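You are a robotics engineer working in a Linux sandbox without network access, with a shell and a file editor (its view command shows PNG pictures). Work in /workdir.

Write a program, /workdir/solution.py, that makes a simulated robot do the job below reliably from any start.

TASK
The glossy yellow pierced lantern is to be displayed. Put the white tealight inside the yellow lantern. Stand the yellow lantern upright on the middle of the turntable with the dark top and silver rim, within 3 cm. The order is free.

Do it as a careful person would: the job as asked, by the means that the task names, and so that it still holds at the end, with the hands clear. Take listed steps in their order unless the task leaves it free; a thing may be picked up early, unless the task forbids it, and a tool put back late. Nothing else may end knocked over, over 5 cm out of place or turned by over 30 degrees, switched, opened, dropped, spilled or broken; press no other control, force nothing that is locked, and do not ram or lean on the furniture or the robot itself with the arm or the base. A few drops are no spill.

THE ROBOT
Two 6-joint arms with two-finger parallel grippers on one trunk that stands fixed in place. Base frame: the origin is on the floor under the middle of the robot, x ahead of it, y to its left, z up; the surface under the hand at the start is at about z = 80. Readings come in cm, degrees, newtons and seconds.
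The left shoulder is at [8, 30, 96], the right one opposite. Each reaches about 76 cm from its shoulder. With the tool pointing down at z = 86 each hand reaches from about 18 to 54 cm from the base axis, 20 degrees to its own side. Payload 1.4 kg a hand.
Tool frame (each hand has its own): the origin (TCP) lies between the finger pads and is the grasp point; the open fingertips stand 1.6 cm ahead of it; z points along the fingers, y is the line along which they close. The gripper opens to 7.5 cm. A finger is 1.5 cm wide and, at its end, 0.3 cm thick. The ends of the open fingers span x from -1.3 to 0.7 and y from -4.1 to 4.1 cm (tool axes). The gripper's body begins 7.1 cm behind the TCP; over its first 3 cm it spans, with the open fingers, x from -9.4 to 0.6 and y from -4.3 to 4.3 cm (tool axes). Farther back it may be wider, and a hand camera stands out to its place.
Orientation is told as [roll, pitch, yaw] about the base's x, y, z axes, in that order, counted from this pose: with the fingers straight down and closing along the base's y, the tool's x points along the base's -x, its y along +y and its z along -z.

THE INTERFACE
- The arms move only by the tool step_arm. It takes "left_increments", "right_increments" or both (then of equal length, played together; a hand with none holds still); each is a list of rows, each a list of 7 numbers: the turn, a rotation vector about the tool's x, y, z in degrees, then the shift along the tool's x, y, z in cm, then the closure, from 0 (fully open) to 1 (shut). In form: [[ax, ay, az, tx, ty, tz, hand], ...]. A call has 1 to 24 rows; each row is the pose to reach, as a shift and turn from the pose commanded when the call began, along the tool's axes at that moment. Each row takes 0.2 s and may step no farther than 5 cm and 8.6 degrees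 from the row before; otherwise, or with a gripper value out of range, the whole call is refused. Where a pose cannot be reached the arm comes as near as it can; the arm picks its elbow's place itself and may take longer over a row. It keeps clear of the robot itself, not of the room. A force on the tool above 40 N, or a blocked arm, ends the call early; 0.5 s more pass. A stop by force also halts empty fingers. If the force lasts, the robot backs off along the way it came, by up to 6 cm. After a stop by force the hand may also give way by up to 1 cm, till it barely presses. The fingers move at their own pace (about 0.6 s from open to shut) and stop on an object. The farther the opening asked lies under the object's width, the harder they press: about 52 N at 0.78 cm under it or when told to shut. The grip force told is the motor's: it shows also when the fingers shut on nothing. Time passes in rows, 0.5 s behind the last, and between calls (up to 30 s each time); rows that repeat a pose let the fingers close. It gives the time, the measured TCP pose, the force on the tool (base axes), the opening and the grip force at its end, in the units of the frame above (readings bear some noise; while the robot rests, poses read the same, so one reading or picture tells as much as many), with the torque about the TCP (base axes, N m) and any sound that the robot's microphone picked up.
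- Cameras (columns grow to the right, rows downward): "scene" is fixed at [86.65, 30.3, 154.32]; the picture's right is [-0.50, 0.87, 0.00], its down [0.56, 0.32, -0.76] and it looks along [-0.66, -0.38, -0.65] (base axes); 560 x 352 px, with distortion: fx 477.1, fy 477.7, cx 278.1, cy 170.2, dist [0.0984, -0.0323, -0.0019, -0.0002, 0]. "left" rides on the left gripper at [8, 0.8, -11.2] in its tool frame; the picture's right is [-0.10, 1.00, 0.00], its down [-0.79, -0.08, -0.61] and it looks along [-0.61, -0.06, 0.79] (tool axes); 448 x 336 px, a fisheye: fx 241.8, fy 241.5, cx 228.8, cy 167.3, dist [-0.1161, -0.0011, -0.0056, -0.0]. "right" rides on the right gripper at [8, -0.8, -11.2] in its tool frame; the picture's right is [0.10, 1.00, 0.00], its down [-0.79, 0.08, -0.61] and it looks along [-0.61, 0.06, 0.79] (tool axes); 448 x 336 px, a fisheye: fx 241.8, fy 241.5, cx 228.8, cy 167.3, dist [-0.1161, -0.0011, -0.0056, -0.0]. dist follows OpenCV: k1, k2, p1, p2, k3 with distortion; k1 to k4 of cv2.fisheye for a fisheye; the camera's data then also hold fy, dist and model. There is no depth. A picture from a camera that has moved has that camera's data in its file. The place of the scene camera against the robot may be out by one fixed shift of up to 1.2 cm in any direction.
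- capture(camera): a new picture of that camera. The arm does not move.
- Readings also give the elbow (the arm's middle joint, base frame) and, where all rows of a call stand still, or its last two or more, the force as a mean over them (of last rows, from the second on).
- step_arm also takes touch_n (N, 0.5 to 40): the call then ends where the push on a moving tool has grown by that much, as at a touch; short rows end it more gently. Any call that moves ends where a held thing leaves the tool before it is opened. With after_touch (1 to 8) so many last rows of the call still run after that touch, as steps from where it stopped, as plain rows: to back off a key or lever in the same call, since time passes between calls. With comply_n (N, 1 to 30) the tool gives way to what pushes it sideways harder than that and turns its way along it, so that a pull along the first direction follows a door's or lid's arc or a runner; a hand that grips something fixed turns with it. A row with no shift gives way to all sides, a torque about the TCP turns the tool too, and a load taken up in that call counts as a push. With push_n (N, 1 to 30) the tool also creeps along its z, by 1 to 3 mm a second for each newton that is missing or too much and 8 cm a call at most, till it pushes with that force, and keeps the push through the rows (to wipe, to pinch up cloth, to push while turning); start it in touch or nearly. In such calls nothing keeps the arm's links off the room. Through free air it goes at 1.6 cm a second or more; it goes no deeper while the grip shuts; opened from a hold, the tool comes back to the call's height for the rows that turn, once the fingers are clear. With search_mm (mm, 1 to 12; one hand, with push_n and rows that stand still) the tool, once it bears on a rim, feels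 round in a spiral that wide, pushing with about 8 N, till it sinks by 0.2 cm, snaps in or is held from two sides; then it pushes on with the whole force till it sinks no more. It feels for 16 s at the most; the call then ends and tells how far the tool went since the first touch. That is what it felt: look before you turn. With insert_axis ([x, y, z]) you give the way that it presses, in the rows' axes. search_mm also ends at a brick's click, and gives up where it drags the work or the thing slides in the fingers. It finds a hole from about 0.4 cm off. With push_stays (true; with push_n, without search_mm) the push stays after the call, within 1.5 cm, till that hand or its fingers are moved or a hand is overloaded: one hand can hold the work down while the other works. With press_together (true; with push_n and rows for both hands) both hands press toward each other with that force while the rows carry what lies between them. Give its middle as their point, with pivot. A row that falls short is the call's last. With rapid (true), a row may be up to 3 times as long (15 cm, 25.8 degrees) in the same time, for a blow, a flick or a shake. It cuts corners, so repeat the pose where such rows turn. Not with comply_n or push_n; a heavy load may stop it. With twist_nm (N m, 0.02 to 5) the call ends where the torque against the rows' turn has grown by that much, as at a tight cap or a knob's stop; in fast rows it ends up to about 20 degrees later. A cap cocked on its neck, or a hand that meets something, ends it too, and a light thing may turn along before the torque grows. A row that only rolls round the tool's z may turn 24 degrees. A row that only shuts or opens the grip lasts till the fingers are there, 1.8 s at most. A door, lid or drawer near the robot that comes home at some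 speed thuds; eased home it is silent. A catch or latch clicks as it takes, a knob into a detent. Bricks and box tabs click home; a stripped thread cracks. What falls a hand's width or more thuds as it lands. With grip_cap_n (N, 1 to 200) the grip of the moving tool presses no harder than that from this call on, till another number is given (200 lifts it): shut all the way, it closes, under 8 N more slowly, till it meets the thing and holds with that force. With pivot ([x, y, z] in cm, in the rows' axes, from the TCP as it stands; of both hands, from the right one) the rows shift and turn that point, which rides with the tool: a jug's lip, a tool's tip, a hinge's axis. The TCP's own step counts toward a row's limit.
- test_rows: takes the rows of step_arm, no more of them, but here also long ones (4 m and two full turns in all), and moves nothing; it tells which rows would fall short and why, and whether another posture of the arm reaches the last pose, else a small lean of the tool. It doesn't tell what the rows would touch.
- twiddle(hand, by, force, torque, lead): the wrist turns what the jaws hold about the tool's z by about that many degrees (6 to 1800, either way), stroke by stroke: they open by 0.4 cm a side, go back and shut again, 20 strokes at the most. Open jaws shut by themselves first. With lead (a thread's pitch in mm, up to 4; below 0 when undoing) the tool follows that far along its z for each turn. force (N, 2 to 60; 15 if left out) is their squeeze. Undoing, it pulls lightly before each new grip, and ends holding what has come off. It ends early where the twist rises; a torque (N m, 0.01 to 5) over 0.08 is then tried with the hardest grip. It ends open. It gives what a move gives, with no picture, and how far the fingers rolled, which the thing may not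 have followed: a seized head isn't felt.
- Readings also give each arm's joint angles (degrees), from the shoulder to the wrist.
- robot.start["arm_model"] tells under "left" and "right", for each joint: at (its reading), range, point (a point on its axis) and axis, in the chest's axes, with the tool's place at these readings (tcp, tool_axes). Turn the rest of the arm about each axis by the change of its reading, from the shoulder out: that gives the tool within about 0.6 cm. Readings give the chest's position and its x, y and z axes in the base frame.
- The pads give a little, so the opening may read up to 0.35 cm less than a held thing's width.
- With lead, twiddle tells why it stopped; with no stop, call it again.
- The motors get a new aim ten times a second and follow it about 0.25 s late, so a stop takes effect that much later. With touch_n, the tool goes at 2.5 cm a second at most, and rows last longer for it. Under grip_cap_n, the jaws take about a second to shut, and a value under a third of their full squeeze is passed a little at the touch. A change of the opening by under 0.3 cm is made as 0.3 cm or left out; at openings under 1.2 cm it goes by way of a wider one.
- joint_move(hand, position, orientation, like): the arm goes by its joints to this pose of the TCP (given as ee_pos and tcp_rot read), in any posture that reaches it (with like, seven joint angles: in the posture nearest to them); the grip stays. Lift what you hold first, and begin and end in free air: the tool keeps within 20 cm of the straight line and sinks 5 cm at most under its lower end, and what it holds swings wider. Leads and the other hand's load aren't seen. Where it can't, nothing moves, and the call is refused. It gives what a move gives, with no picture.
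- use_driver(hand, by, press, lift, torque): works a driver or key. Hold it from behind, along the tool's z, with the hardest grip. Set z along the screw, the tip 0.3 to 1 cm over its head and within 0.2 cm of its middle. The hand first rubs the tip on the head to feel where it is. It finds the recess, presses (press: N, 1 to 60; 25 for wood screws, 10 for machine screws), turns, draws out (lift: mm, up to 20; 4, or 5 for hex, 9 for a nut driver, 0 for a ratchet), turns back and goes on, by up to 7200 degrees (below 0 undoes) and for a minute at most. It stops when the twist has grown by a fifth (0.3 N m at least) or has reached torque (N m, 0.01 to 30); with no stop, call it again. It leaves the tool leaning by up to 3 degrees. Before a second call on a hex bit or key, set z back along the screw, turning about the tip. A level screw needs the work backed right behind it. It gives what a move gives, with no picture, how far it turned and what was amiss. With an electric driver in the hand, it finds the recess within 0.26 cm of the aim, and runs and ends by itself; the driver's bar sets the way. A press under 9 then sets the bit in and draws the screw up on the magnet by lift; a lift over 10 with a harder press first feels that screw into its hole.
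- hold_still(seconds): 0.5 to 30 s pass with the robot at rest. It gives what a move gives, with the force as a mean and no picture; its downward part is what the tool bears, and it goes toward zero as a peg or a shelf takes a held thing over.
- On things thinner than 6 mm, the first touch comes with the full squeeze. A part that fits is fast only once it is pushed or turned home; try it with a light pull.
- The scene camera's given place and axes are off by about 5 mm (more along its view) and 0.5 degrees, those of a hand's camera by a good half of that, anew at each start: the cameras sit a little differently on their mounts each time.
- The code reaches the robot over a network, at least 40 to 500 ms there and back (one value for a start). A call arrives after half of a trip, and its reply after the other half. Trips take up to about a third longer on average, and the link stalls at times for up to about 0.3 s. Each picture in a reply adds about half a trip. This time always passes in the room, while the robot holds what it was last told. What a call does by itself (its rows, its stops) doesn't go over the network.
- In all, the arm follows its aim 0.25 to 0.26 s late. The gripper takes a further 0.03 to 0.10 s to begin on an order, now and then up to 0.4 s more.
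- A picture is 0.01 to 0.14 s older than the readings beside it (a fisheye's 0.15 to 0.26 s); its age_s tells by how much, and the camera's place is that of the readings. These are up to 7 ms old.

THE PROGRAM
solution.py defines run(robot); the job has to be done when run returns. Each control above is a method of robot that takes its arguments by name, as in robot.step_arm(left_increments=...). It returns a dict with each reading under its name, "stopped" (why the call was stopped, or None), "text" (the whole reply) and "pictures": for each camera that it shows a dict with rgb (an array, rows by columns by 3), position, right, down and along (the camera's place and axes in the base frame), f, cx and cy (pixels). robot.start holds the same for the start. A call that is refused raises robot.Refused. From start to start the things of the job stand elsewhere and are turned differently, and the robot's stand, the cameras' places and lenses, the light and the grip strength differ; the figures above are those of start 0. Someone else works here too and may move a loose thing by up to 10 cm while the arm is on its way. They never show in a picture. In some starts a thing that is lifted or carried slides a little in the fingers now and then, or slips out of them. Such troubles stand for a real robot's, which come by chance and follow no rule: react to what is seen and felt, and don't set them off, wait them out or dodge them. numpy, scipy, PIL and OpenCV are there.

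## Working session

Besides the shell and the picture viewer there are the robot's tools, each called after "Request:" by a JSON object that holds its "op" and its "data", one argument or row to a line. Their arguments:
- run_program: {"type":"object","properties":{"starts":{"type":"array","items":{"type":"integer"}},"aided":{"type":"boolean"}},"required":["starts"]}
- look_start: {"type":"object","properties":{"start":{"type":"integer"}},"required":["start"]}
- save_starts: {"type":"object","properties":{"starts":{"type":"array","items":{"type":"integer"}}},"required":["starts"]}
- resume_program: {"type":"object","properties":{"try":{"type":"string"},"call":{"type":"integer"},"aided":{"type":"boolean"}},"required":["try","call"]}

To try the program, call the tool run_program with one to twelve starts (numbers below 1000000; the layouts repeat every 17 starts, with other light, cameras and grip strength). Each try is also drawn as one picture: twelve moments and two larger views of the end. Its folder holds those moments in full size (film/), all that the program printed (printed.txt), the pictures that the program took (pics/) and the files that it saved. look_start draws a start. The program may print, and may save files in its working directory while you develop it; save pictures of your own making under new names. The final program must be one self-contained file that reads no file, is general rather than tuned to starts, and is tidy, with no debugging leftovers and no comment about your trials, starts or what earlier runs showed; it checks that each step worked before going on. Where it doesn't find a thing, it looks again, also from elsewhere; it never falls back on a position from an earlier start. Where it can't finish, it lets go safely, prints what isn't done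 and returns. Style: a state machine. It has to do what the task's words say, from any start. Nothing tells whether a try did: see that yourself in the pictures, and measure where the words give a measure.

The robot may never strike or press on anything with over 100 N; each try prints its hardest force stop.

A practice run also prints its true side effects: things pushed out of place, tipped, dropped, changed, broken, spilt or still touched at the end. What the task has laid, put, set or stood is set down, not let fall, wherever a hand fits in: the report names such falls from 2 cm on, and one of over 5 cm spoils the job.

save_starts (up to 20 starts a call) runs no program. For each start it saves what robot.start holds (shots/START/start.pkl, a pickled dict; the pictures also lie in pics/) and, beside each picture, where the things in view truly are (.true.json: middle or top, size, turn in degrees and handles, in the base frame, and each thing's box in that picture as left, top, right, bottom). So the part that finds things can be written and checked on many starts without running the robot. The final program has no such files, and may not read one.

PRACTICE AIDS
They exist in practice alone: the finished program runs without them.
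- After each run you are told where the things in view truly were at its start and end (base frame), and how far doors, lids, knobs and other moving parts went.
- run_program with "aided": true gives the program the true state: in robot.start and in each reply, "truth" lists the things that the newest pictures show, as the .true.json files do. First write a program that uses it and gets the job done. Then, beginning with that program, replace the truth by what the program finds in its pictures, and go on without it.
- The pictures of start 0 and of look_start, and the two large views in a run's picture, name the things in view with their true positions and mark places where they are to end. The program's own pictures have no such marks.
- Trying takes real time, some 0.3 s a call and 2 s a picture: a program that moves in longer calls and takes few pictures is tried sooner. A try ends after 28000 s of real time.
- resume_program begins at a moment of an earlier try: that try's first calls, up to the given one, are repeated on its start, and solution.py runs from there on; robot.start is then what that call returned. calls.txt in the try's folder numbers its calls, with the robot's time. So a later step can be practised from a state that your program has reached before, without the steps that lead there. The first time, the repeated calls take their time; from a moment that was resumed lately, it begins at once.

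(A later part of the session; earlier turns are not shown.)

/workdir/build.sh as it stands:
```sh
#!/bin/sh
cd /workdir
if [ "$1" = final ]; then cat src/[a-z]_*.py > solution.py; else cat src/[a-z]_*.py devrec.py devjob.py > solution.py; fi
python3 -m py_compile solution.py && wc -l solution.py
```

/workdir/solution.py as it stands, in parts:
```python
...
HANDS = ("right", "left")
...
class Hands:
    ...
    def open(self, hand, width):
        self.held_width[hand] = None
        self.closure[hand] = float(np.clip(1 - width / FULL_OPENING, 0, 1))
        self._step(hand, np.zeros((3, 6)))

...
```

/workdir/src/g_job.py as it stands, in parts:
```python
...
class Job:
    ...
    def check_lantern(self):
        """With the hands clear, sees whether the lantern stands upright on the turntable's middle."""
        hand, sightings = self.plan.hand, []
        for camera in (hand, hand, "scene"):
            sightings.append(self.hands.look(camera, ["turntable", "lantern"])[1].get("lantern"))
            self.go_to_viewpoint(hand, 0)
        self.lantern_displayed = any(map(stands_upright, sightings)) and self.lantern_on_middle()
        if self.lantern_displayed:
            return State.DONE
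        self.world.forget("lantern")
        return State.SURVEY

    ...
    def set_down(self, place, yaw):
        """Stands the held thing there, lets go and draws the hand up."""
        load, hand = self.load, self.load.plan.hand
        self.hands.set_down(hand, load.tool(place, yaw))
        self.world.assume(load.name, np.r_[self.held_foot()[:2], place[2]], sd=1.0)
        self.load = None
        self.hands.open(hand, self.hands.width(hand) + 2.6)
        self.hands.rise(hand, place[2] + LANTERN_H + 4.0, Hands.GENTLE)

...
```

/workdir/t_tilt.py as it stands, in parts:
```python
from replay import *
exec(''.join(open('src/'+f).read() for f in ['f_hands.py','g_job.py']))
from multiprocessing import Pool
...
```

View /workdir/runs/013_start53/film.png

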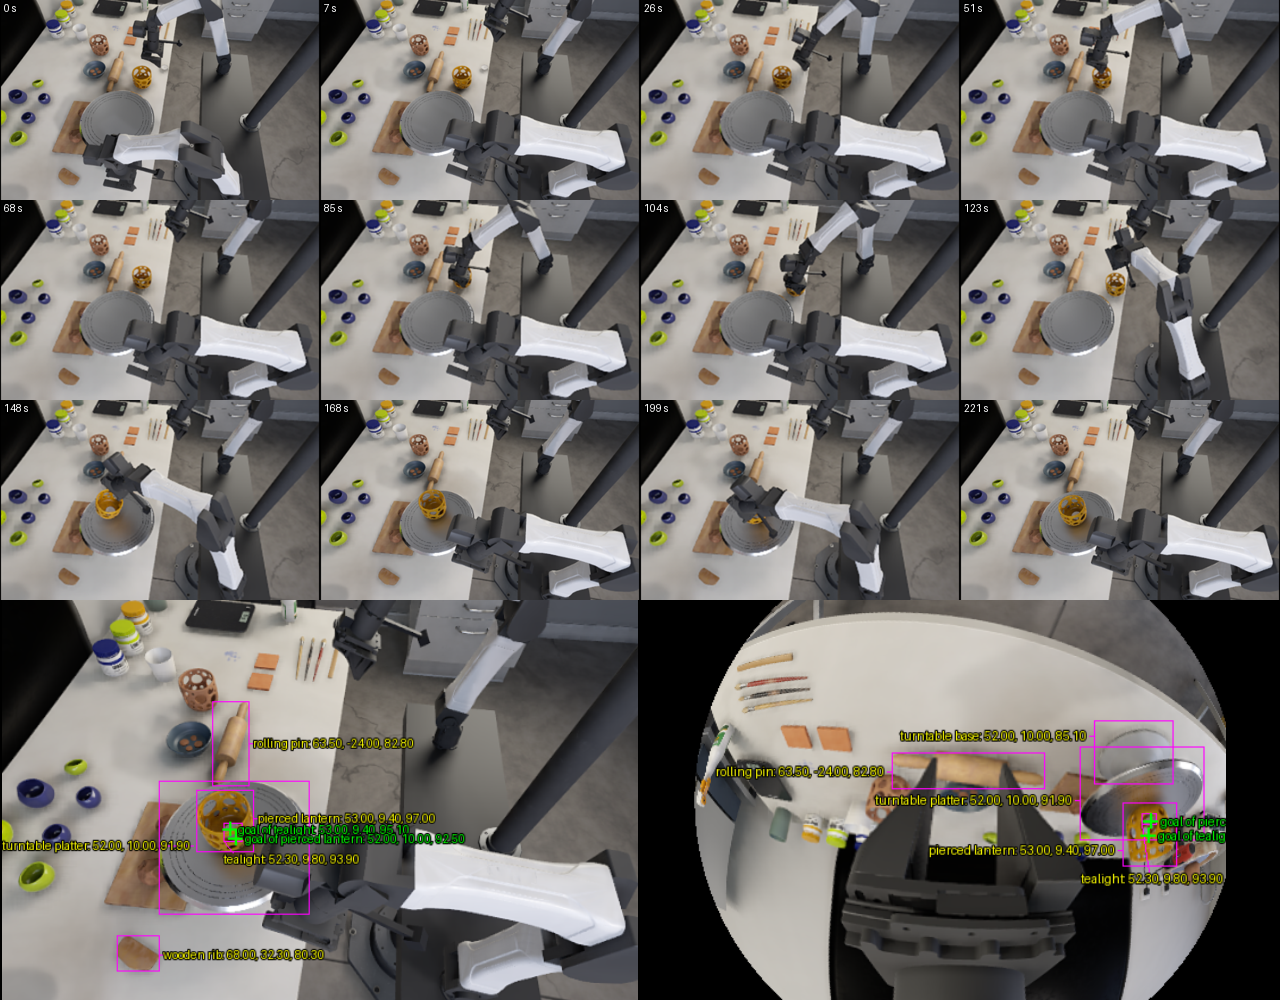

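View /workdir/runs/013_start54/film.png

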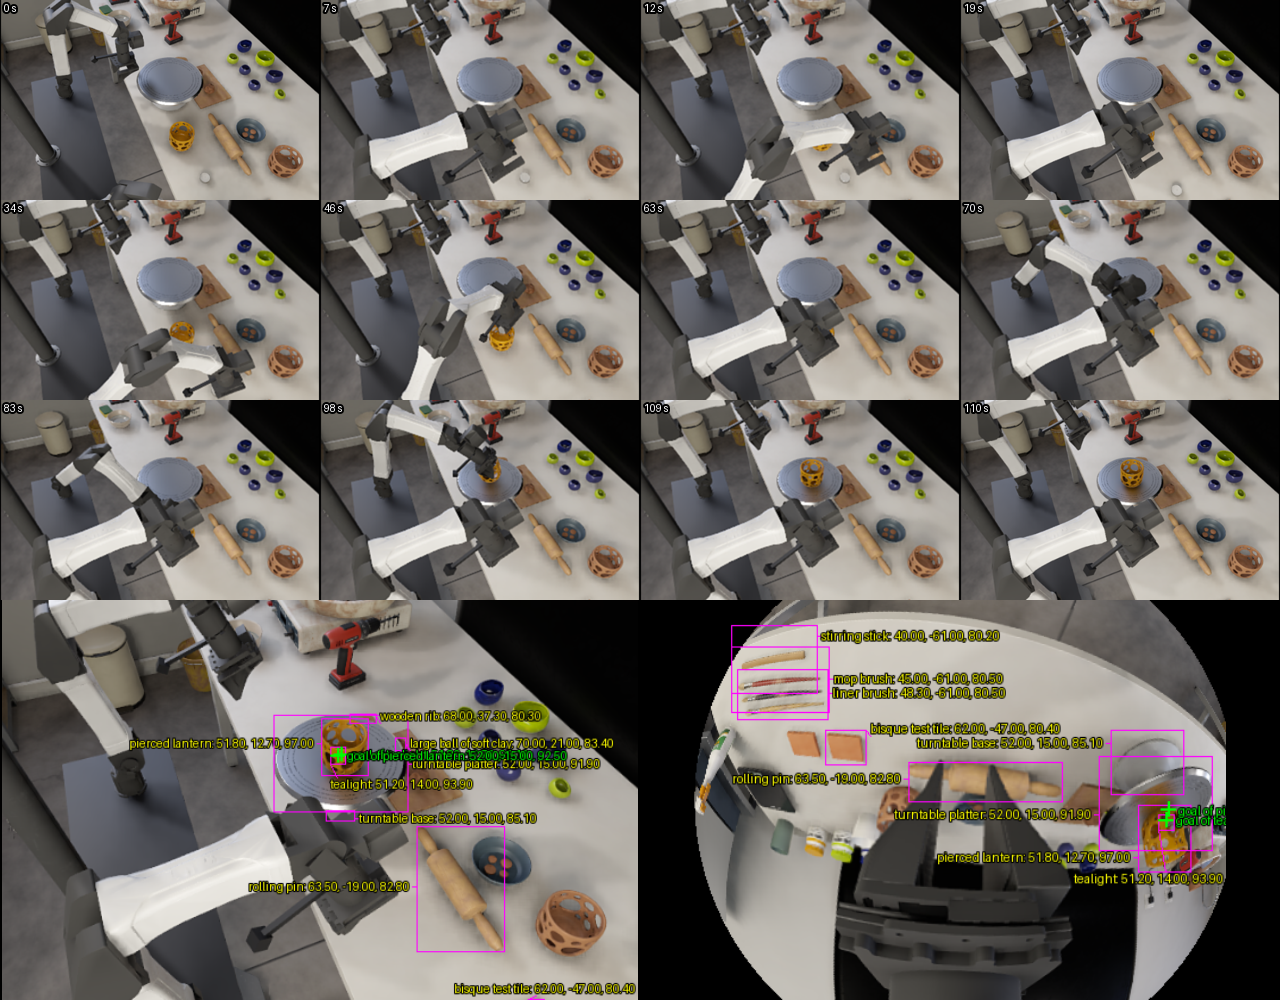

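```bash
cd /workdir; python3 - <<'E'
def sub(f,a,b):
    s=open('src/'+f).read(); assert s.count(a)==1,(f,a,s.count(a)); open('src/'+f,'w').write(s.replace(a,b))
sub('g_job.py','''        for camera in (hand, hand, "scene"):
''','''        for camera in (hand, "scene", *HANDS):
''')
sub('g_job.py','place[2]], sd=1.0)','place[2]], sd=1.5)')
E
./build.sh final; md5sum solution.py; cp solution.py old/final_b.py; diff old/final_a.py solution.py
```

```text
1329 solution.py
3521264142f6bd6931d064f91e01509d  solution.py
1163c1163
<         for camera in (hand, hand, "scene"):
---
>         for camera in (hand, "scene", *HANDS):
1293c1293
<         self.world.assume(load.name, np.r_[self.held_foot()[:2], place[2]], sd=1.0)
---
>         self.world.assume(load.name, np.r_[self.held_foot()[:2], place[2]], sd=1.5)
```

Request:
{"op": "run_program", "data": {
  "starts": [1003,1004,1005,1006,1007,1008,1009,1010,1011]
}}

```text
start 1003: the program ran to its end; ended at 91 s after 69 calls; force stops 0; side effects: none; picture: runs/014_start1003/film.png
truly, at the start (base frame, cm): tealight middle [32.7, -30.3, 80.8], turned -17.0 degrees; pierced lantern middle [35.5, -14.4, 84.5], turned 31.0 degrees; top of the turntable top [47.0, 10.0, 92.5], turned -90.0 degrees; rolling pin middle [58.5, -24.0, 82.8], turned -90.0 degrees; turntable platter middle [47.0, 10.0, 91.9], turned to -0.0 degrees (shut 0.0, open 90.0); turntable base middle [47.0, 10.0, 85.1], turned -90.0 degrees; bisque test tile middle [57.0, -52.0, 80.4], turned -90.0 degrees; cut-out clay disc middle [68.0, -23.0, 80.9], turned -90.0 degrees; cut-out clay disc middle [70.0, -25.0, 80.9], turned -90.0 degrees; scrap dish middle [70.0, -23.0, 81.8], turned -90.0 degrees; cut-out clay disc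 middle [70.0, -21.0, 80.9], turned -90.0 degrees; wooden rib middle [63.0, 32.3, 80.3], turned -20.0 degrees; cut-out clay disc middle [72.0, -23.0, 80.9], turned -90.0 degrees; pierced leather-hard cup middle [72.0, -40.0, 84.5], turned -50.0 degrees; stirring stick middle [35.0, -66.0, 80.2], turned -92.0 degrees; bisque test tile middle [57.0, -62.0, 80.4], turned -90.0 degrees
truly, at the end (base frame, cm): tealight middle [47.3, 9.4, 93.9], turned 29.0 degrees; pierced lantern middle [47.5, 9.2, 97.0], turned 50.0 degrees; top of the turntable top [47.0, 10.0, 92.5], turned -90.0 degrees; turntable platter middle [47.0, 10.0, 91.9], turned to 0.4 degrees (shut 0.0, open 90.0); turntable base middle [47.0, 10.0, 85.1], turned -90.0 degrees; rolling pin middle [58.5, -24.0, 82.8], turned -90.0 degrees; wooden rib middle [63.0, 32.3, 80.3], turned -20.0 degrees; bisque test tile middle [57.0, -52.0, 80.4], turned -90.0 degrees; cordless drill middle [65.8, 49.9, 89.3], turned 10.0 degrees; stirring stick middle [35.0, -66.0, 80.2], turned -92.0 degrees; cut-out clay disc middle [68.0, -23.0, 80.9], turned -90.0 degrees
truly, parts that move: turntable platter turns from 0 (shut) to 90 (open) degrees: -0 at the start, -0 to 1.3 on the way, 0.4 at the end; drill clutch ring turns from 0 (shut) to 320 (open) degrees: 320.4 at the start, 320.4 to 320.4 on the way, 320.4 at the end

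start 1004: the program ran to its end; ended at 155 s after 105 calls; force stops 0; side effects: none; picture: runs/014_start1004/film.png
truly, at the start (base frame, cm): tealight middle [44.2, -17.5, 80.8], turned -81.0 degrees; pierced lantern middle [57.5, -11.7, 84.5], turned 170.0 degrees; top of the turntable top [57.0, 15.0, 92.5], turned -90.0 degrees; turntable platter middle [57.0, 15.0, 91.9], turned to -0.0 degrees (shut 0.0, open 90.0); turntable base middle [57.0, 15.0, 85.1], turned -90.0 degrees; rolling pin middle [68.5, -19.0, 82.8], turned -90.0 degrees; stirring stick middle [45.0, -61.0, 80.2], turned -92.0 degrees; bisque test tile middle [67.0, -47.0, 80.4], turned -90.0 degrees; mop brush middle [50.0, -61.0, 80.5], turned -92.0 degrees; liner brush middle [53.3, -61.0, 80.5], turned -89.0 degrees; round brush middle [56.6, -61.0, 80.5], turned -86.0 degrees; bisque test tile middle [67.0, -57.0, 80.4], turned -90.0 degrees; pierced leather-hard cup middle [82.0, -35.0, 84.5], turned -50.0 degrees; wooden rib middle [73.0, 37.3, 80.3], turned -20.0 degrees
truly, at the end (base frame, cm): tealight middle [59.1, 15.0, 93.9], turned -50.0 degrees; pierced lantern middle [58.6, 13.7, 97.0], turned -159.0 degrees; top of the turntable top [57.0, 15.0, 92.5], turned -91.0 degrees; turntable platter middle [57.0, 15.0, 91.9], turned to -0.8 degrees (shut 0.0, open 90.0); turntable base middle [57.0, 15.0, 85.1], turned -90.0 degrees; stirring stick middle [45.0, -61.0, 80.2], turned -92.0 degrees
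truly, parts that move: turntable platter turns from 0 (shut) to 90 (open) degrees: -0 at the start, -0.8 to -0 on the way, -0.8 at the end

start 1005: the program ran to its end; ended at 126 s after 96 calls; force stops 0; side effects: none; picture: runs/014_start1005/film.png
truly, at the start (base frame, cm): tealight middle [37.3, -31.8, 80.8], turned 168.0 degrees; pierced lantern middle [47.8, -19.4, 84.5], turned 37.0 degrees; top of the turntable top [52.0, 10.0, 92.5], turned -90.0 degrees; turntable platter middle [52.0, 10.0, 91.9], turned to -0.0 degrees (shut 0.0, open 90.0); turntable base middle [52.0, 10.0, 85.1], turned -90.0 degrees; rolling pin middle [63.5, -24.0, 82.8], turned -90.0 degrees; wooden rib middle [68.0, 32.3, 80.3], turned -20.0 degrees; bisque test tile middle [62.0, -52.0, 80.4], turned -90.0 degrees; large ball of soft clay middle [70.0, 16.0, 83.4]; cut-out clay disc middle [73.0, -23.0, 80.9], turned -90.0 degrees; stirring stick middle [40.0, -66.0, 80.2], turned -92.0 degrees; cut-out clay disc middle [75.0, -25.0, 80.9], turned -90.0 degrees; scrap dish middle [75.0, -23.0, 81.8], turned -90.0 degrees; cordless drill middle [70.8, 49.9, 89.3], turned 10.0 degrees; clay board middle [70.5, 10.0, 80.6], turned -88.0 degrees; liner brush middle [48.3, -66.0, 80.5], turned -89.0 degrees
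truly, at the end (base frame, cm): tealight middle [53.1, 8.9, 93.9], turned -170.0 degrees; pierced lantern middle [52.7, 8.1, 97.0], turned 44.0 degrees; top of the turntable top [52.0, 10.0, 92.5], turned -92.0 degrees; turntable platter middle [52.0, 10.0, 91.9], turned to -2.3 degrees (shut 0.0, open 90.0); turntable base middle [52.0, 10.0, 85.1], turned -90.0 degrees; rolling pin middle [63.5, -24.0, 82.8], turned -90.0 degrees; wooden rib middle [68.0, 32.3, 80.3], turned -20.0 degrees
truly, parts that move: turntable platter turns from 0 (shut) to 90 (open) degrees: -0 at the start, -2.3 to -0 on the way, -2.3 at the end; drill trigger slides from 0 (shut) to 8 (open) mm: -0 at the start, -0 to -0 on the way, -0 at the end; drill clutch ring turns from 0 (shut) to 320 (open) degrees: 320.4 at the start, 320.4 to 320.4 on the way, 320.4 at the end

start 1006: the program ran to its end; ended at 101 s after 70 calls; force stops 0; side effects: none; picture: runs/014_start1006/film.png
truly, at the start (base frame, cm): tealight middle [47.9, -28.5, 80.8], turned -33.0 degrees; pierced lantern middle [46.1, -11.1, 84.5], turned -131.0 degrees; top of the turntable top [52.0, 15.0, 92.5], turned -90.0 degrees; stirring stick middle [40.0, -61.0, 80.2], turned -92.0 degrees; mop brush middle [45.0, -61.0, 80.5], turned -92.0 degrees; liner brush middle [48.3, -61.0, 80.5], turned -89.0 degrees; round brush middle [51.6, -61.0, 80.5], turned -86.0 degrees; turntable platter middle [52.0, 15.0, 91.9], turned to -0.0 degrees (shut 0.0, open 90.0); turntable base middle [52.0, 15.0, 85.1], turned -90.0 degrees; bisque test tile middle [62.0, -57.0, 80.4], turned -90.0 degrees; bisque test tile middle [62.0, -47.0, 80.4], turned -90.0 degrees; water spray bottle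 trigger middle [58.0, -80.1, 98.0], turned to -0.0 degrees (shut 0.0, open 20.0); wooden rib middle [68.0, 37.3, 80.3], turned -20.0 degrees; water spray bottle middle [59.0, -83.0, 91.2], turned -70.0 degrees; large ball of soft clay middle [70.0, 21.0, 83.4]; clay board middle [70.5, 15.0, 80.6], turned -88.0 degrees
truly, at the end (base frame, cm): tealight middle [52.9, 15.1, 93.9], turned 29.0 degrees; pierced lantern middle [52.9, 14.6, 97.0], turned -94.0 degrees; top of the turntable top [52.0, 15.0, 92.5], turned -99.0 degrees; turntable platter middle [52.0, 15.0, 91.9], turned to -9.1 degrees (shut 0.0, open 90.0); turntable base middle [52.0, 15.0, 85.1], turned -90.0 degrees; rolling pin middle [63.5, -19.0, 82.8], turned -90.0 degrees; stirring stick middle [40.0, -61.0, 80.2], turned -92.0 degrees; bisque test tile middle [62.0, -47.0, 80.4], turned -90.0 degrees; mop brush middle [45.0, -61.0, 80.5], turned -92.0 degrees; wooden rib middle [68.0, 37.3, 80.3], turned -20.0 degrees; liner brush middle [48.3, -61.0, 80.5], turned -89.0 degrees
truly, parts that move: turntable platter turns from 0 (shut) to 90 (open) degrees: -0 at the start, -9.1 to -0 on the way, -9.1 at the end; water spray bottle trigger turns from 0 (shut) to 20 (open) degrees: -0 at the start, -0 to -0 on the way, -0 at the end

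start 1007: the program ran to its end; ended at 91 s after 68 calls; force stops 0; side effects: none; picture: runs/014_start1007/film.png
truly, at the start (base frame, cm): tealight middle [56.3, -15.7, 80.8], turned 67.0 degrees; pierced lantern middle [45.2, -9.3, 84.5], turned -126.0 degrees; top of the turntable top [52.0, 15.0, 92.5], turned -90.0 degrees; turntable platter middle [52.0, 15.0, 91.9], turned to -0.0 degrees (shut 0.0, open 90.0); rolling pin middle [63.5, -19.0, 82.8], turned -90.0 degrees; turntable base middle [52.0, 15.0, 85.1], turned -90.0 degrees; bisque test tile middle [62.0, -47.0, 80.4], turned -90.0 degrees; stirring stick middle [40.0, -61.0, 80.2], turned -92.0 degrees; liner brush middle [48.3, -61.0, 80.5], turned -89.0 degrees; mop brush middle [45.0, -61.0, 80.5], turned -92.0 degrees; bisque test tile middle [62.0, -57.0, 80.4], turned -90.0 degrees; round brush middle [51.6, -61.0, 80.5], turned -86.0 degrees; cut-out clay disc middle [73.0, -18.0, 80.9], turned -90.0 degrees; cut-out clay disc middle [75.0, -20.0, 80.9], turned -90.0 degrees; pierced leather-hard cup middle [77.0, -35.0, 84.5], turned -50.0 degrees; scrap dish middle [75.0, -18.0, 81.8], turned -90.0 degrees
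truly, at the end (base frame, cm): tealight middle [51.9, 14.7, 93.9], turned 54.0 degrees; pierced lantern middle [52.4, 14.3, 97.0], turned -110.0 degrees; top of the turntable top [52.0, 15.0, 92.5], turned -91.0 degrees; turntable platter middle [52.0, 15.0, 91.9], turned to -0.6 degrees (shut 0.0, open 90.0); turntable base middle [52.0, 15.0, 85.1], turned -90.0 degrees; rolling pin middle [63.5, -19.0, 82.8], turned -90.0 degrees; stirring stick middle [40.0, -61.0, 80.2], turned -92.0 degrees; bisque test tile middle [62.0, -47.0, 80.4], turned -90.0 degrees; mop brush middle [45.0, -61.0, 80.5], turned -92.0 degrees; wooden rib middle [68.0, 37.3, 80.3], turned -20.0 degrees; liner brush middle [48.3, -61.0, 80.5], turned -89.0 degrees
truly, parts that move: turntable platter turns from 0 (shut) to 90 (open) degrees: -0 at the start, -0.6 to 0.1 on the way, -0.6 at the end

start 1008: the program ran to its end; ended at 183 s after 137 calls; force stops 0; side effects: none; picture: runs/014_start1008/film.png
truly, at the start (base frame, cm): tealight middle [53.9, -20.6, 80.8], turned 91.0 degrees; pierced lantern middle [45.1, -3.3, 84.5], turned -19.0 degrees; top of the turntable top [57.0, 15.0, 92.5], turned -90.0 degrees; turntable platter middle [57.0, 15.0, 91.9], turned to -0.0 degrees (shut 0.0, open 90.0); turntable base middle [57.0, 15.0, 85.1], turned -90.0 degrees; rolling pin middle [68.5, -19.0, 82.8], turned -90.0 degrees; stirring stick middle [45.0, -61.0, 80.2], turned -92.0 degrees; bisque test tile middle [67.0, -47.0, 80.4], turned -90.0 degrees; mop brush middle [50.0, -61.0, 80.5], turned -92.0 degrees; liner brush middle [53.3, -61.0, 80.5], turned -89.0 degrees; round brush middle [56.6, -61.0, 80.5], turned -86.0 degrees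; bisque test tile middle [67.0, -57.0, 80.4], turned -90.0 degrees; cut-out clay disc middle [78.0, -18.0, 80.9], turned -90.0 degrees; cut-out clay disc middle [80.0, -20.0, 80.9], turned -90.0 degrees; scrap dish middle [80.0, -18.0, 81.8], turned -90.0 degrees; pierced leather-hard cup middle [82.0, -35.0, 84.5], turned -50.0 degrees
truly, at the end (base frame, cm): tealight middle [58.8, 16.1, 93.9], turned 141.0 degrees; pierced lantern middle [58.3, 14.6, 97.0], turned 11.0 degrees; top of the turntable top [57.0, 15.0, 92.5], turned -106.0 degrees; turntable platter middle [57.0, 15.0, 91.9], turned to -16.3 degrees (shut 0.0, open 90.0); turntable base middle [57.0, 15.0, 85.1], turned -90.0 degrees; stirring stick middle [45.0, -61.0, 80.2], turned -92.0 degrees
truly, parts that move: turntable platter turns from 0 (shut) to 90 (open) degrees: -0 at the start, -20.3 to -0 on the way, -16.3 at the end; drill direction selector slides from -4 (shut) to 4 (open) mm: 4 at the start, 4 to 4 on the way, 4 at the end; drill clutch ring turns from 0 (shut) to 320 (open) degrees: 320.4 at the start, 320.4 to 320.4 on the way, 320.4 at the end; drill chuck with its bit turns from 0 (shut) to 90 (open) degrees: 0 at the start, 0 to 0 on the way, 0 at the end; drill trigger slides from 0 (shut) to 8 (open) mm: -0 at the start, -0 to -0 on the way, -0 at the end

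start 1009: the program ran to its end; ended at 87 s after 67 calls; force stops 0; side effects: none; picture: runs/014_start1009/film.png
truly, at the start (base frame, cm): tealight middle [51.7, -18.6, 80.8], turned -88.0 degrees; pierced lantern middle [43.4, -8.1, 84.5], turned 179.0 degrees; top of the turntable top [52.0, 15.0, 92.5], turned -90.0 degrees; turntable platter middle [52.0, 15.0, 91.9], turned to -0.0 degrees (shut 0.0, open 90.0); turntable base middle [52.0, 15.0, 85.1], turned -90.0 degrees; rolling pin middle [63.5, -19.0, 82.8], turned -90.0 degrees; bisque test tile middle [62.0, -47.0, 80.4], turned -90.0 degrees; stirring stick middle [40.0, -61.0, 80.2], turned -92.0 degrees; liner brush middle [48.3, -61.0, 80.5], turned -89.0 degrees; mop brush middle [45.0, -61.0, 80.5], turned -92.0 degrees; bisque test tile middle [62.0, -57.0, 80.4], turned -90.0 degrees; round brush middle [51.6, -61.0, 80.5], turned -86.0 degrees; pierced leather-hard cup middle [77.0, -35.0, 84.5], turned -50.0 degrees; scrap dish middle [75.0, -18.0, 81.8], turned -90.0 degrees; wooden rib middle [68.0, 37.3, 80.3], turned -20.0 degrees; large ball of soft clay middle [70.0, 21.0, 83.4]
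truly, at the end (base frame, cm): tealight middle [51.9, 15.4, 93.9], turned -81.0 degrees; pierced lantern middle [52.1, 15.3, 97.0], turned -157.0 degrees; top of the turntable top [52.0, 15.0, 92.5], turned -93.0 degrees; turntable platter middle [52.0, 15.0, 91.9], turned to -3.4 degrees (shut 0.0, open 90.0); turntable base middle [52.0, 15.0, 85.1], turned -90.0 degrees; stirring stick middle [40.0, -61.0, 80.2], turned -92.0 degrees; rolling pin middle [63.5, -19.0, 82.8], turned -90.0 degrees; bisque test tile middle [62.0, -47.0, 80.4], turned -90.0 degrees; mop brush middle [45.0, -61.0, 80.5], turned -92.0 degrees; liner brush middle [48.3, -61.0, 80.5], turned -89.0 degrees; wooden rib middle [68.0, 37.3, 80.3], turned -20.0 degrees
truly, parts that move: turntable platter turns from 0 (shut) to 90 (open) degrees: -0 at the start, -3.4 to -0 on the way, -3.4 at the end

start 1010: the program ran to its end; ended at 96 s after 70 calls; force stops 0; side effects: none; picture: runs/014_start1010/film.png
truly, at the start (base frame, cm): tealight middle [40.8, -19.2, 80.8], turned 86.0 degrees; pierced lantern middle [44.9, -7.0, 84.5], turned -148.0 degrees; top of the turntable top [52.0, 15.0, 92.5], turned -90.0 degrees; turntable platter middle [52.0, 15.0, 91.9], turned to -0.0 degrees (shut 0.0, open 90.0); turntable base middle [52.0, 15.0, 85.1], turned -90.0 degrees; rolling pin middle [63.5, -19.0, 82.8], turned -90.0 degrees; bisque test tile middle [62.0, -47.0, 80.4], turned -90.0 degrees; stirring stick middle [40.0, -61.0, 80.2], turned -92.0 degrees; liner brush middle [48.3, -61.0, 80.5], turned -89.0 degrees; mop brush middle [45.0, -61.0, 80.5], turned -92.0 degrees; bisque test tile middle [62.0, -57.0, 80.4], turned -90.0 degrees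; round brush middle [51.6, -61.0, 80.5], turned -86.0 degrees; cut-out clay disc middle [73.0, -18.0, 80.9], turned -90.0 degrees; cut-out clay disc middle [75.0, -20.0, 80.9], turned -90.0 degrees; pierced leather-hard cup middle [77.0, -35.0, 84.5], turned -50.0 degrees; scrap dish middle [75.0, -18.0, 81.8], turned -90.0 degrees
truly, at the end (base frame, cm): tealight middle [53.4, 15.1, 93.9], turned 95.0 degrees; pierced lantern middle [53.3, 14.9, 97.0], turned -125.0 degrees; top of the turntable top [52.0, 15.0, 92.5], turned -91.0 degrees; turntable platter middle [52.0, 15.0, 91.9], turned to -0.8 degrees (shut 0.0, open 90.0); turntable base middle [52.0, 15.0, 85.1], turned -90.0 degrees; rolling pin middle [63.5, -19.0, 82.8], turned -90.0 degrees; stirring stick middle [40.0, -61.0, 80.2], turned -92.0 degrees; bisque test tile middle [62.0, -47.0, 80.4], turned -90.0 degrees; mop brush middle [45.0, -61.0, 80.5], turned -92.0 degrees; wooden rib middle [68.0, 37.3, 80.3], turned -20.0 degrees
truly, parts that move: turntable platter turns from 0 (shut) to 90 (open) degrees: -0 at the start, -0.8 to -0 on the way, -0.8 at the end

start 1011: the program ran to its end; ended at 148 s after 109 calls; force stops 0; side effects: none; picture: runs/014_start1011/film.png
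truly, at the start (base frame, cm): tealight middle [43.4, -15.2, 80.8], turned 154.0 degrees; pierced lantern middle [56.3, 1.6, 84.5], turned 65.0 degrees; top of the turntable top [57.0, 20.0, 92.5], turned -90.0 degrees; stirring stick middle [45.0, -56.0, 80.2], turned -92.0 degrees; turntable platter middle [57.0, 20.0, 91.9], turned to -0.0 degrees (shut 0.0, open 90.0); turntable base middle [57.0, 20.0, 85.1], turned -90.0 degrees; bisque test tile middle [67.0, -42.0, 80.4], turned -90.0 degrees; mop brush middle [50.0, -56.0, 80.5], turned -92.0 degrees; liner brush middle [53.3, -56.0, 80.5], turned -89.0 degrees; rolling pin middle [68.5, -14.0, 82.8], turned -90.0 degrees; round brush middle [56.6, -56.0, 80.5], turned -86.0 degrees; bisque test tile middle [67.0, -52.0, 80.4], turned -90.0 degrees; pierced leather-hard cup middle [82.0, -30.0, 84.5], turned -50.0 degrees; scrap dish middle [80.0, -13.0, 81.8], turned -90.0 degrees
truly, at the end (base frame, cm): tealight middle [58.6, 21.3, 93.9], turned -166.0 degrees; pierced lantern middle [57.7, 20.3, 97.0], turned 96.0 degrees; top of the turntable top [57.0, 20.0, 92.5], turned -88.0 degrees; turntable platter middle [57.0, 20.0, 91.9], turned to 2.1 degrees (shut 0.0, open 90.0); turntable base middle [57.0, 20.0, 85.1], turned -90.0 degrees; stirring stick middle [45.0, -56.0, 80.2], turned -92.0 degrees; mop brush middle [50.0, -56.0, 80.5], turned -92.0 degrees; liner brush middle [53.3, -56.0, 80.5], turned -89.0 degrees; bisque test tile middle [67.0, -42.0, 80.4], turned -90.0 degrees
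truly, parts that move: turntable platter turns from 0 (shut) to 90 (open) degrees: -0 at the start, -0 to 2.5 on the way, 2.1 at the end
The lantern is not where it was; looking for it.
```

Request:
{"op": "run_program", "data": {
  "starts": [1012,1013,1014,1015,1016,1017,1018,1019]
}}

```text
start 1012: the program ran to its end; ended at 136 s after 100 calls; force stops 0; side effects: none; picture: runs/015_start1012/film.png
truly, at the start (base frame, cm): tealight middle [39.3, -38.1, 80.8], turned 11.0 degrees; pierced lantern middle [48.3, -8.4, 84.5], turned 91.0 degrees; top of the turntable top [52.0, 10.0, 92.5], turned -90.0 degrees; turntable platter middle [52.0, 10.0, 91.9], turned to -0.0 degrees (shut 0.0, open 90.0); turntable base middle [52.0, 10.0, 85.1], turned -90.0 degrees; rolling pin middle [63.5, -24.0, 82.8], turned -90.0 degrees; wooden rib middle [68.0, 32.3, 80.3], turned -20.0 degrees; bisque test tile middle [62.0, -52.0, 80.4], turned -90.0 degrees; large ball of soft clay middle [70.0, 16.0, 83.4]; cut-out clay disc middle [73.0, -23.0, 80.9], turned -90.0 degrees; cut-out clay disc middle [75.0, -25.0, 80.9], turned -90.0 degrees; scrap dish middle [75.0, -23.0, 81.8], turned -90.0 degrees; stirring stick middle [40.0, -66.0, 80.2], turned -92.0 degrees; cut-out clay disc middle [75.0, -21.0, 80.9], turned -90.0 degrees; cordless drill middle [70.8, 49.9, 89.3], turned 10.0 degrees; clay board middle [70.5, 10.0, 80.6], turned -88.0 degrees
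truly, at the end (base frame, cm): tealight middle [52.6, 10.8, 93.9], turned 113.0 degrees; pierced lantern middle [52.2, 9.1, 97.0], turned 138.0 degrees; top of the turntable top [52.0, 10.0, 92.5], turned -87.0 degrees; turntable platter middle [52.0, 10.0, 91.9], turned to 3.4 degrees (shut 0.0, open 90.0); turntable base middle [52.0, 10.0, 85.1], turned -90.0 degrees; rolling pin middle [63.5, -24.0, 82.8], turned -90.0 degrees; wooden rib middle [68.0, 32.3, 80.3], turned -20.0 degrees; bisque test tile middle [62.0, -52.0, 80.4], turned -90.0 degrees
truly, parts that move: turntable platter turns from 0 (shut) to 90 (open) degrees: -0 at the start, -0.3 to 5.2 on the way, 3.4 at the end; drill direction selector slides from -4 (shut) to 4 (open) mm: 4 at the start, 4 to 4 on the way, 4 at the end; drill trigger slides from 0 (shut) to 8 (open) mm: -0 at the start, -0 to -0 on the way, -0 at the end; drill clutch ring turns from 0 (shut) to 320 (open) degrees: 320.4 at the start, 320.4 to 320.4 on the way, 320.4 at the end

start 1013: the program ran to its end; ended at 139 s after 105 calls; force stops 0; side effects: none; picture: runs/015_start1013/film.png
truly, at the start (base frame, cm): tealight middle [53.2, -26.3, 80.8], turned 117.0 degrees; pierced lantern middle [44.8, -8.1, 84.5], turned -65.0 degrees; top of the turntable top [52.0, 10.0, 92.5], turned -90.0 degrees; turntable platter middle [52.0, 10.0, 91.9], turned to -0.0 degrees (shut 0.0, open 90.0); turntable base middle [52.0, 10.0, 85.1], turned -90.0 degrees; rolling pin middle [63.5, -24.0, 82.8], turned -90.0 degrees; wooden rib middle [68.0, 32.3, 80.3], turned -20.0 degrees; bisque test tile middle [62.0, -52.0, 80.4], turned -90.0 degrees; large ball of soft clay middle [70.0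, 16.0, 83.4]; stirring stick middle [40.0, -66.0, 80.2], turned -92.0 degrees; cordless drill middle [70.8, 49.9, 89.3], turned 10.0 degrees; clay board middle [70.5, 10.0, 80.6], turned -88.0 degrees; pierced leather-hard cup middle [77.0, -40.0, 84.5], turned -50.0 degrees; liner brush middle [48.3, -66.0, 80.5], turned -89.0 degrees; mop brush middle [45.0, -66.0, 80.5], turned -92.0 degrees; bisque test tile middle [62.0, -62.0, 80.4], turned -90.0 degrees
truly, at the end (base frame, cm): tealight middle [51.5, 10.4, 93.9], turned 120.0 degrees; pierced lantern middle [52.0, 10.2, 97.0], turned -57.0 degrees; top of the turntable top [52.0, 10.0, 92.5], turned -89.0 degrees; turntable platter middle [52.0, 10.0, 91.9], turned to 1.1 degrees (shut 0.0, open 90.0); turntable base middle [52.0, 10.0, 85.1], turned -90.0 degrees; rolling pin middle [63.5, -24.0, 82.8], turned -90.0 degrees
truly, parts that move: turntable platter turns from 0 (shut) to 90 (open) degrees: -0 at the start, -0 to 1.1 on the way, 1.1 at the end; drill trigger slides from 0 (shut) to 8 (open) mm: -0 at the start, -0 to -0 on the way, -0 at the end; drill clutch ring turns from 0 (shut) to 320 (open) degrees: 320.4 at the start, 320.4 to 320.4 on the way, 320.4 at the end
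The lantern is not where it was; looking for it.

start 1014: the program ran to its end; ended at 110 s after 76 calls; force stops 0; side effects: none; picture: runs/015_start1014/film.png
truly, at the start (base frame, cm): tealight middle [37.4, -18.9, 80.8], turned -31.0 degrees; pierced lantern middle [39.6, -5.4, 84.5], turned 102.0 degrees; top of the turntable top [52.0, 20.0, 92.5], turned -90.0 degrees; turntable platter middle [52.0, 20.0, 91.9], turned to -0.0 degrees (shut 0.0, open 90.0); turntable base middle [52.0, 20.0, 85.1], turned -90.0 degrees; bisque test tile middle [62.0, -42.0, 80.4], turned -90.0 degrees; stirring stick middle [40.0, -56.0, 80.2], turned -92.0 degrees; rolling pin middle [63.5, -14.0, 82.8], turned -90.0 degrees; liner brush middle [48.3, -56.0, 80.5], turned -89.0 degrees; mop brush middle [45.0, -56.0, 80.5], turned -92.0 degrees; round brush middle [51.6, -56.0, 80.5], turned -86.0 degrees; bisque test tile middle [62.0, -52.0, 80.4], turned -90.0 degrees; pierced leather-hard cup middle [77.0, -30.0, 84.5], turned -50.0 degrees; cut-out clay disc middle [73.0, -13.0, 80.9], turned -90.0 degrees; cut-out clay disc middle [75.0, -15.0, 80.9], turned -90.0 degrees; scrap dish middle [75.0, -13.0, 81.8], turned -90.0 degrees
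truly, at the end (base frame, cm): tealight middle [52.2, 21.5, 93.9], turned 28.0 degrees; pierced lantern middle [51.7, 21.1, 97.0], turned 138.0 degrees; top of the turntable top [52.0, 20.0, 92.5], turned -88.0 degrees; turntable platter middle [52.0, 20.0, 91.9], turned to 2.1 degrees (shut 0.0, open 90.0); turntable base middle [52.0, 20.0, 85.1], turned -90.0 degrees; stirring stick middle [40.0, -56.0, 80.2], turned -92.0 degrees; mop brush middle [45.0, -56.0, 80.5], turned -92.0 degrees; bisque test tile middle [62.0, -42.0, 80.4], turned -90.0 degrees; rolling pin middle [63.5, -14.0, 82.8], turned -90.0 degrees; liner brush middle [48.3, -56.0, 80.5], turned -89.0 degrees; round brush middle [51.6, -56.0, 80.5], turned -86.0 degrees
truly, parts that move: turntable platter turns from 0 (shut) to 90 (open) degrees: -0 at the start, -0 to 2.1 on the way, 2.1 at the end; drill clutch ring turns from 0 (shut) to 320 (open) degrees: 320.4 at the start, 320.4 to 320.4 on the way, 320.4 at the end; drill direction selector slides from -4 (shut) to 4 (open) mm: 4 at the start, 4 to 4 on the way, 4 at the end; drill trigger slides from 0 (shut) to 8 (open) mm: -0 at the start, -0 to -0 on the way, -0 at the end
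The tealight is not where it was; looking for it.

start 1015: the program ran to its end; ended at 138 s after 100 calls; force stops 0; side effects: none; picture: runs/015_start1015/film.png
truly, at the start (base frame, cm): tealight middle [54.7, -15.9, 80.8], turned 118.0 degrees; pierced lantern middle [51.5, 1.9, 84.5], turned -65.0 degrees; top of the turntable top [57.0, 20.0, 92.5], turned -90.0 degrees; stirring stick middle [45.0, -56.0, 80.2], turned -92.0 degrees; turntable platter middle [57.0, 20.0, 91.9], turned to -0.0 degrees (shut 0.0, open 90.0); turntable base middle [57.0, 20.0, 85.1], turned -90.0 degrees; bisque test tile middle [67.0, -42.0, 80.4], turned -90.0 degrees; mop brush middle [50.0, -56.0, 80.5], turned -92.0 degrees; liner brush middle [53.3, -56.0, 80.5], turned -89.0 degrees; round brush middle [56.6, -56.0, 80.5], turned -86.0 degrees; rolling pin middle [68.5, -14.0, 82.8], turned -90.0 degrees; bisque test tile middle [67.0, -52.0, 80.4], turned -90.0 degrees; pierced leather-hard cup middle [82.0, -30.0, 84.5], turned -50.0 degrees; cut-out clay disc middle [78.0, -13.0, 80.9], turned -90.0 degrees; cut-out clay disc middle [80.0, -15.0, 80.9], turned -90.0 degrees; scrap dish middle [80.0, -13.0, 81.8], turned -90.0 degrees
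truly, at the end (base frame, cm): tealight middle [57.5, 19.8, 93.9], turned 144.0 degrees; pierced lantern middle [57.5, 19.3, 97.0], turned -84.0 degrees; top of the turntable top [57.0, 20.0, 92.5], turned -91.0 degrees; turntable platter middle [57.0, 20.0, 91.9], turned to -1.0 degrees (shut 0.0, open 90.0); turntable base middle [57.0, 20.0, 85.1], turned -90.0 degrees; stirring stick middle [45.0, -56.0, 80.2], turned -92.0 degrees; mop brush middle [50.0, -56.0, 80.5], turned -92.0 degrees; liner brush middle [53.3, -56.0, 80.5], turned -89.0 degrees
truly, parts that move: turntable platter turns from 0 (shut) to 90 (open) degrees: -0 at the start, -1 to -0 on the way, -1 at the end

start 1016: the program ran to its end; ended at 108 s after 81 calls; force stops 0; side effects: none; picture: runs/015_start1016/film.png
truly, at the start (base frame, cm): tealight middle [43.2, -37.4, 80.8], turned -101.0 degrees; pierced lantern middle [46.2, -15.3, 84.5], turned -96.0 degrees; top of the turntable top [57.0, 10.0, 92.5], turned -90.0 degrees; stirring stick middle [45.0, -66.0, 80.2], turned -92.0 degrees; turntable platter middle [57.0, 10.0, 91.9], turned to -0.0 degrees (shut 0.0, open 90.0); turntable base middle [57.0, 10.0, 85.1], turned -90.0 degrees; mop brush middle [50.0, -66.0, 80.5], turned -92.0 degrees; liner brush middle [53.3, -66.0, 80.5], turned -89.0 degrees; wooden rib middle [73.0, 32.3, 80.3], turned -20.0 degrees; large ball of soft clay middle [75.0, 16.0, 83.4]; cordless drill middle [75.8, 49.9, 89.3], turned 10.0 degrees; clay board middle [75.5, 10.0, 80.6], turned -88.0 degrees; bisque test tile middle [67.0, -62.0, 80.4], turned -90.0 degrees; bisque test tile middle [67.0, -52.0, 80.4], turned -90.0 degrees; drill trigger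 middle [78.7, 50.4, 91.5], slid to -0.0 (shut 0.0, open 0.8); small ball of soft clay middle [76.0, 4.5, 83.1]
truly, at the end (base frame, cm): tealight middle [57.3, 10.1, 93.9], turned -28.0 degrees; pierced lantern middle [57.3, 9.5, 97.0], turned -64.0 degrees; top of the turntable top [57.0, 10.0, 92.5], turned -89.0 degrees; turntable platter middle [57.0, 10.0, 91.9], turned to 0.7 degrees (shut 0.0, open 90.0); turntable base middle [57.0, 10.0, 85.1], turned -90.0 degrees; rolling pin middle [68.5, -24.0, 82.8], turned -90.0 degrees
truly, parts that move: turntable platter turns from 0 (shut) to 90 (open) degrees: -0 at the start, -0 to 0.7 on the way, 0.7 at the end; drill trigger slides from 0 (shut) to 8 (open) mm: -0 at the start, -0 to -0 on the way, -0 at the end; water spray bottle trigger turns from 0 (shut) to 20 (open) degrees: -0 at the start, -0 to -0 on the way, -0 at the end; drill clutch ring turns from 0 (shut) to 320 (open) degrees: 320.4 at the start, 320.4 to 320.4 on the way, 320.4 at the end; drill direction selector slides from -4 (shut) to 4 (open) mm: 4 at the start, 4 to 4 on the way, 4 at the end
The tealight is not where it was; looking for it.

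start 1017: the program ran to its end; ended at 264 s after 161 calls; force stops 0; side effects: none; picture: runs/015_start1017/film.png
truly, at the start (base frame, cm): tealight middle [47.2, -27.2, 80.8], turned -24.0 degrees; pierced lantern middle [48.4, -3.2, 84.5], turned -169.0 degrees; top of the turntable top [57.0, 15.0, 92.5], turned -90.0 degrees; turntable platter middle [57.0, 15.0, 91.9], turned to -0.0 degrees (shut 0.0, open 90.0); turntable base middle [57.0, 15.0, 85.1], turned -90.0 degrees; rolling pin middle [68.5, -19.0, 82.8], turned -90.0 degrees; stirring stick middle [45.0, -61.0, 80.2], turned -92.0 degrees; bisque test tile middle [67.0, -47.0, 80.4], turned -90.0 degrees; mop brush middle [50.0, -61.0, 80.5], turned -92.0 degrees; liner brush middle [53.3, -61.0, 80.5], turned -89.0 degrees; round brush middle [56.6, -61.0, 80.5], turned -86.0 degrees; bisque test tile middle [67.0, -57.0, 80.4], turned -90.0 degrees; cut-out clay disc middle [78.0, -18.0, 80.9], turned -90.0 degrees; cut-out clay disc middle [80.0, -20.0, 80.9], turned -90.0 degrees; scrap dish middle [80.0, -18.0, 81.8], turned -90.0 degrees; pierced leather-hard cup middle [82.0, -35.0, 84.5], turned -50.0 degrees
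truly, at the end (base frame, cm): tealight middle [56.3, 16.4, 93.9], turned -19.0 degrees; pierced lantern middle [57.4, 15.0, 97.0], turned 179.0 degrees; top of the turntable top [57.0, 15.0, 92.5], turned -93.0 degrees; turntable platter middle [57.0, 15.0, 91.9], turned to -2.7 degrees (shut 0.0, open 90.0); turntable base middle [57.0, 15.0, 85.1], turned -90.0 degrees; stirring stick middle [45.0, -61.0, 80.2], turned -92.0 degrees; rolling pin middle [68.5, -19.0, 82.8], turned -90.0 degrees
truly, parts that move: turntable platter turns from 0 (shut) to 90 (open) degrees: -0 at the start, -2.7 to -0 on the way, -2.7 at the end
The lantern has slid in the fingers; taking it anew.
The lantern has slid in the fingers; taking it anew.

start 1018: the program ran to its end; ended at 136 s after 107 calls; force stops 0; side effects: none; picture: runs/015_start1018/film.png
truly, at the start (base frame, cm): tealight middle [44.6, -35.8, 80.8], turned 113.0 degrees; pierced lantern middle [41.3, -6.4, 84.5], turned -167.0 degrees; top of the turntable top [47.0, 15.0, 92.5], turned -90.0 degrees; rolling pin middle [58.5, -19.0, 82.8], turned -90.0 degrees; bisque test tile middle [57.0, -47.0, 80.4], turned -90.0 degrees; wooden rib middle [63.0, 37.3, 80.3], turned -20.0 degrees; turntable platter middle [47.0, 15.0, 91.9], turned to -0.0 degrees (shut 0.0, open 90.0); turntable base middle [47.0, 15.0, 85.1], turned -90.0 degrees; cut-out clay disc middle [68.0, -18.0, 80.9], turned -90.0 degrees; cordless drill middle [65.8, 54.9, 89.3], turned 10.0 degrees; cut-out clay disc middle [70.0, -20.0, 80.9], turned -90.0 degrees; stirring stick middle [35.0, -61.0, 80.2], turned -92.0 degrees; pierced leather-hard cup middle [72.0, -35.0, 84.5], turned -50.0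 degrees; bisque test tile middle [57.0, -57.0, 80.4], turned -90.0 degrees; scrap dish middle [70.0, -18.0, 81.8], turned -90.0 degrees; liner brush middle [43.3, -61.0, 80.5], turned -89.0 degrees
truly, at the end (base frame, cm): tealight middle [46.7, 15.0, 93.9], turned -155.0 degrees; pierced lantern middle [47.2, 14.4, 97.0], turned -150.0 degrees; top of the turntable top [47.0, 15.0, 92.5], turned -91.0 degrees; turntable platter middle [47.0, 15.0, 91.9], turned to -1.1 degrees (shut 0.0, open 90.0); turntable base middle [47.0, 15.0, 85.1], turned -90.0 degrees; rolling pin middle [58.5, -19.0, 82.8], turned -90.0 degrees; bisque test tile middle [57.0, -47.0, 80.4], turned -90.0 degrees; wooden rib middle [63.0, 37.3, 80.3], turned -20.0 degrees; large ball of soft clay middle [65.0, 21.0, 83.4]; stirring stick middle [35.0, -61.0, 80.2], turned -92.0 degrees; liner brush middle [43.3, -61.0, 80.5], turned -89.0 degrees; mop brush middle [40.0, -61.0, 80.5], turned -92.0 degrees; cut-out clay disc middle [68.0, -18.0, 80.9], turned -90.0 degrees; clay board middle [65.5, 15.0, 80.6], turned -88.0 degrees; round brush middle [46.6, -61.0, 80.5], turned -86.0 degrees; bisque test tile middle [57.0, -57.0, 80.4], turned -90.0 degrees
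truly, parts that move: turntable platter turns from 0 (shut) to 90 (open) degrees: -0 at the start, -1.1 to -0 on the way, -1.1 at the end; drill trigger slides from 0 (shut) to 8 (open) mm: -0 at the start, -0 to -0 on the way, -0 at the end; drill clutch ring turns from 0 (shut) to 320 (open) degrees: 320.4 at the start, 320.4 to 320.4 on the way, 320.4 at the end; drill chuck with its bit turns from 0 (shut) to 90 (open) degrees: 0 at the start, 0 to 0 on the way, 0 at the end; wheel speed dial turns from 0 (shut) to 240 (open) degrees: 0 at the start, 0 to 0 on the way, 0 at the end
The tealight is not where it was; looking for it.

start 1019: the program ran to its end; ended at 144 s after 100 calls; force stops 0; side effects: none; picture: runs/015_start1019/film.png
truly, at the start (base frame, cm): tealight middle [40.2, -40.3, 80.8], turned 10.0 degrees; pierced lantern middle [44.2, -10.6, 84.5], turned 80.0 degrees; top of the turntable top [47.0, 10.0, 92.5], turned -90.0 degrees; stirring stick middle [35.0, -66.0, 80.2], turned -92.0 degrees; mop brush middle [40.0, -66.0, 80.5], turned -92.0 degrees; liner brush middle [43.3, -66.0, 80.5], turned -89.0 degrees; round brush middle [46.6, -66.0, 80.5], turned -86.0 degrees; turntable platter middle [47.0, 10.0, 91.9], turned to -0.0 degrees (shut 0.0, open 90.0); turntable base middle [47.0, 10.0, 85.1], turned -90.0 degrees; bisque test tile middle [57.0, -62.0, 80.4], turned -90.0 degrees; bisque test tile middle [57.0, -52.0, 80.4], turned -90.0 degrees; wooden rib middle [63.0, 32.3, 80.3], turned -20.0 degrees; large ball of soft clay middle [65.0, 16.0, 83.4]; water spray bottle trigger middle [53.0, -85.1, 98.0], turned to -0.0 degrees (shut 0.0, open 20.0); cordless drill middle [65.8, 49.9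, 89.3], turned 10.0 degrees; water spray bottle middle [54.0, -88.0, 91.2], turned -70.0 degrees
truly, at the end (base frame, cm): tealight middle [49.1, 10.3, 93.9], turned 75.0 degrees; pierced lantern middle [47.8, 9.3, 97.0], turned 94.0 degrees; top of the turntable top [47.0, 10.0, 92.5], turned -90.0 degrees; turntable platter middle [47.0, 10.0, 91.9], turned to 0.1 degrees (shut 0.0, open 90.0); turntable base middle [47.0, 10.0, 85.1], turned -90.0 degrees; rolling pin middle [58.5, -24.0, 82.8], turned -90.0 degrees; wooden rib middle [63.0, 32.3, 80.3], turned -20.0 degrees; large ball of soft clay middle [65.0, 16.0, 83.4]; bisque test tile middle [57.0, -52.0, 80.4], turned -90.0 degrees; cordless drill middle [65.8, 49.9, 89.3], turned 10.0 degrees; stirring stick middle [35.0, -66.0, 80.2], turned -92.0 degrees; cut-out clay disc middle [68.0, -23.0, 80.9], turned -90.0 degrees
truly, parts that move: turntable platter turns from 0 (shut) to 90 (open) degrees: -0 at the start, -0 to 0.6 on the way, 0.1 at the end; water spray bottle trigger turns from 0 (shut) to 20 (open) degrees: -0 at the start, -0 to -0 on the way, -0 at the end
```

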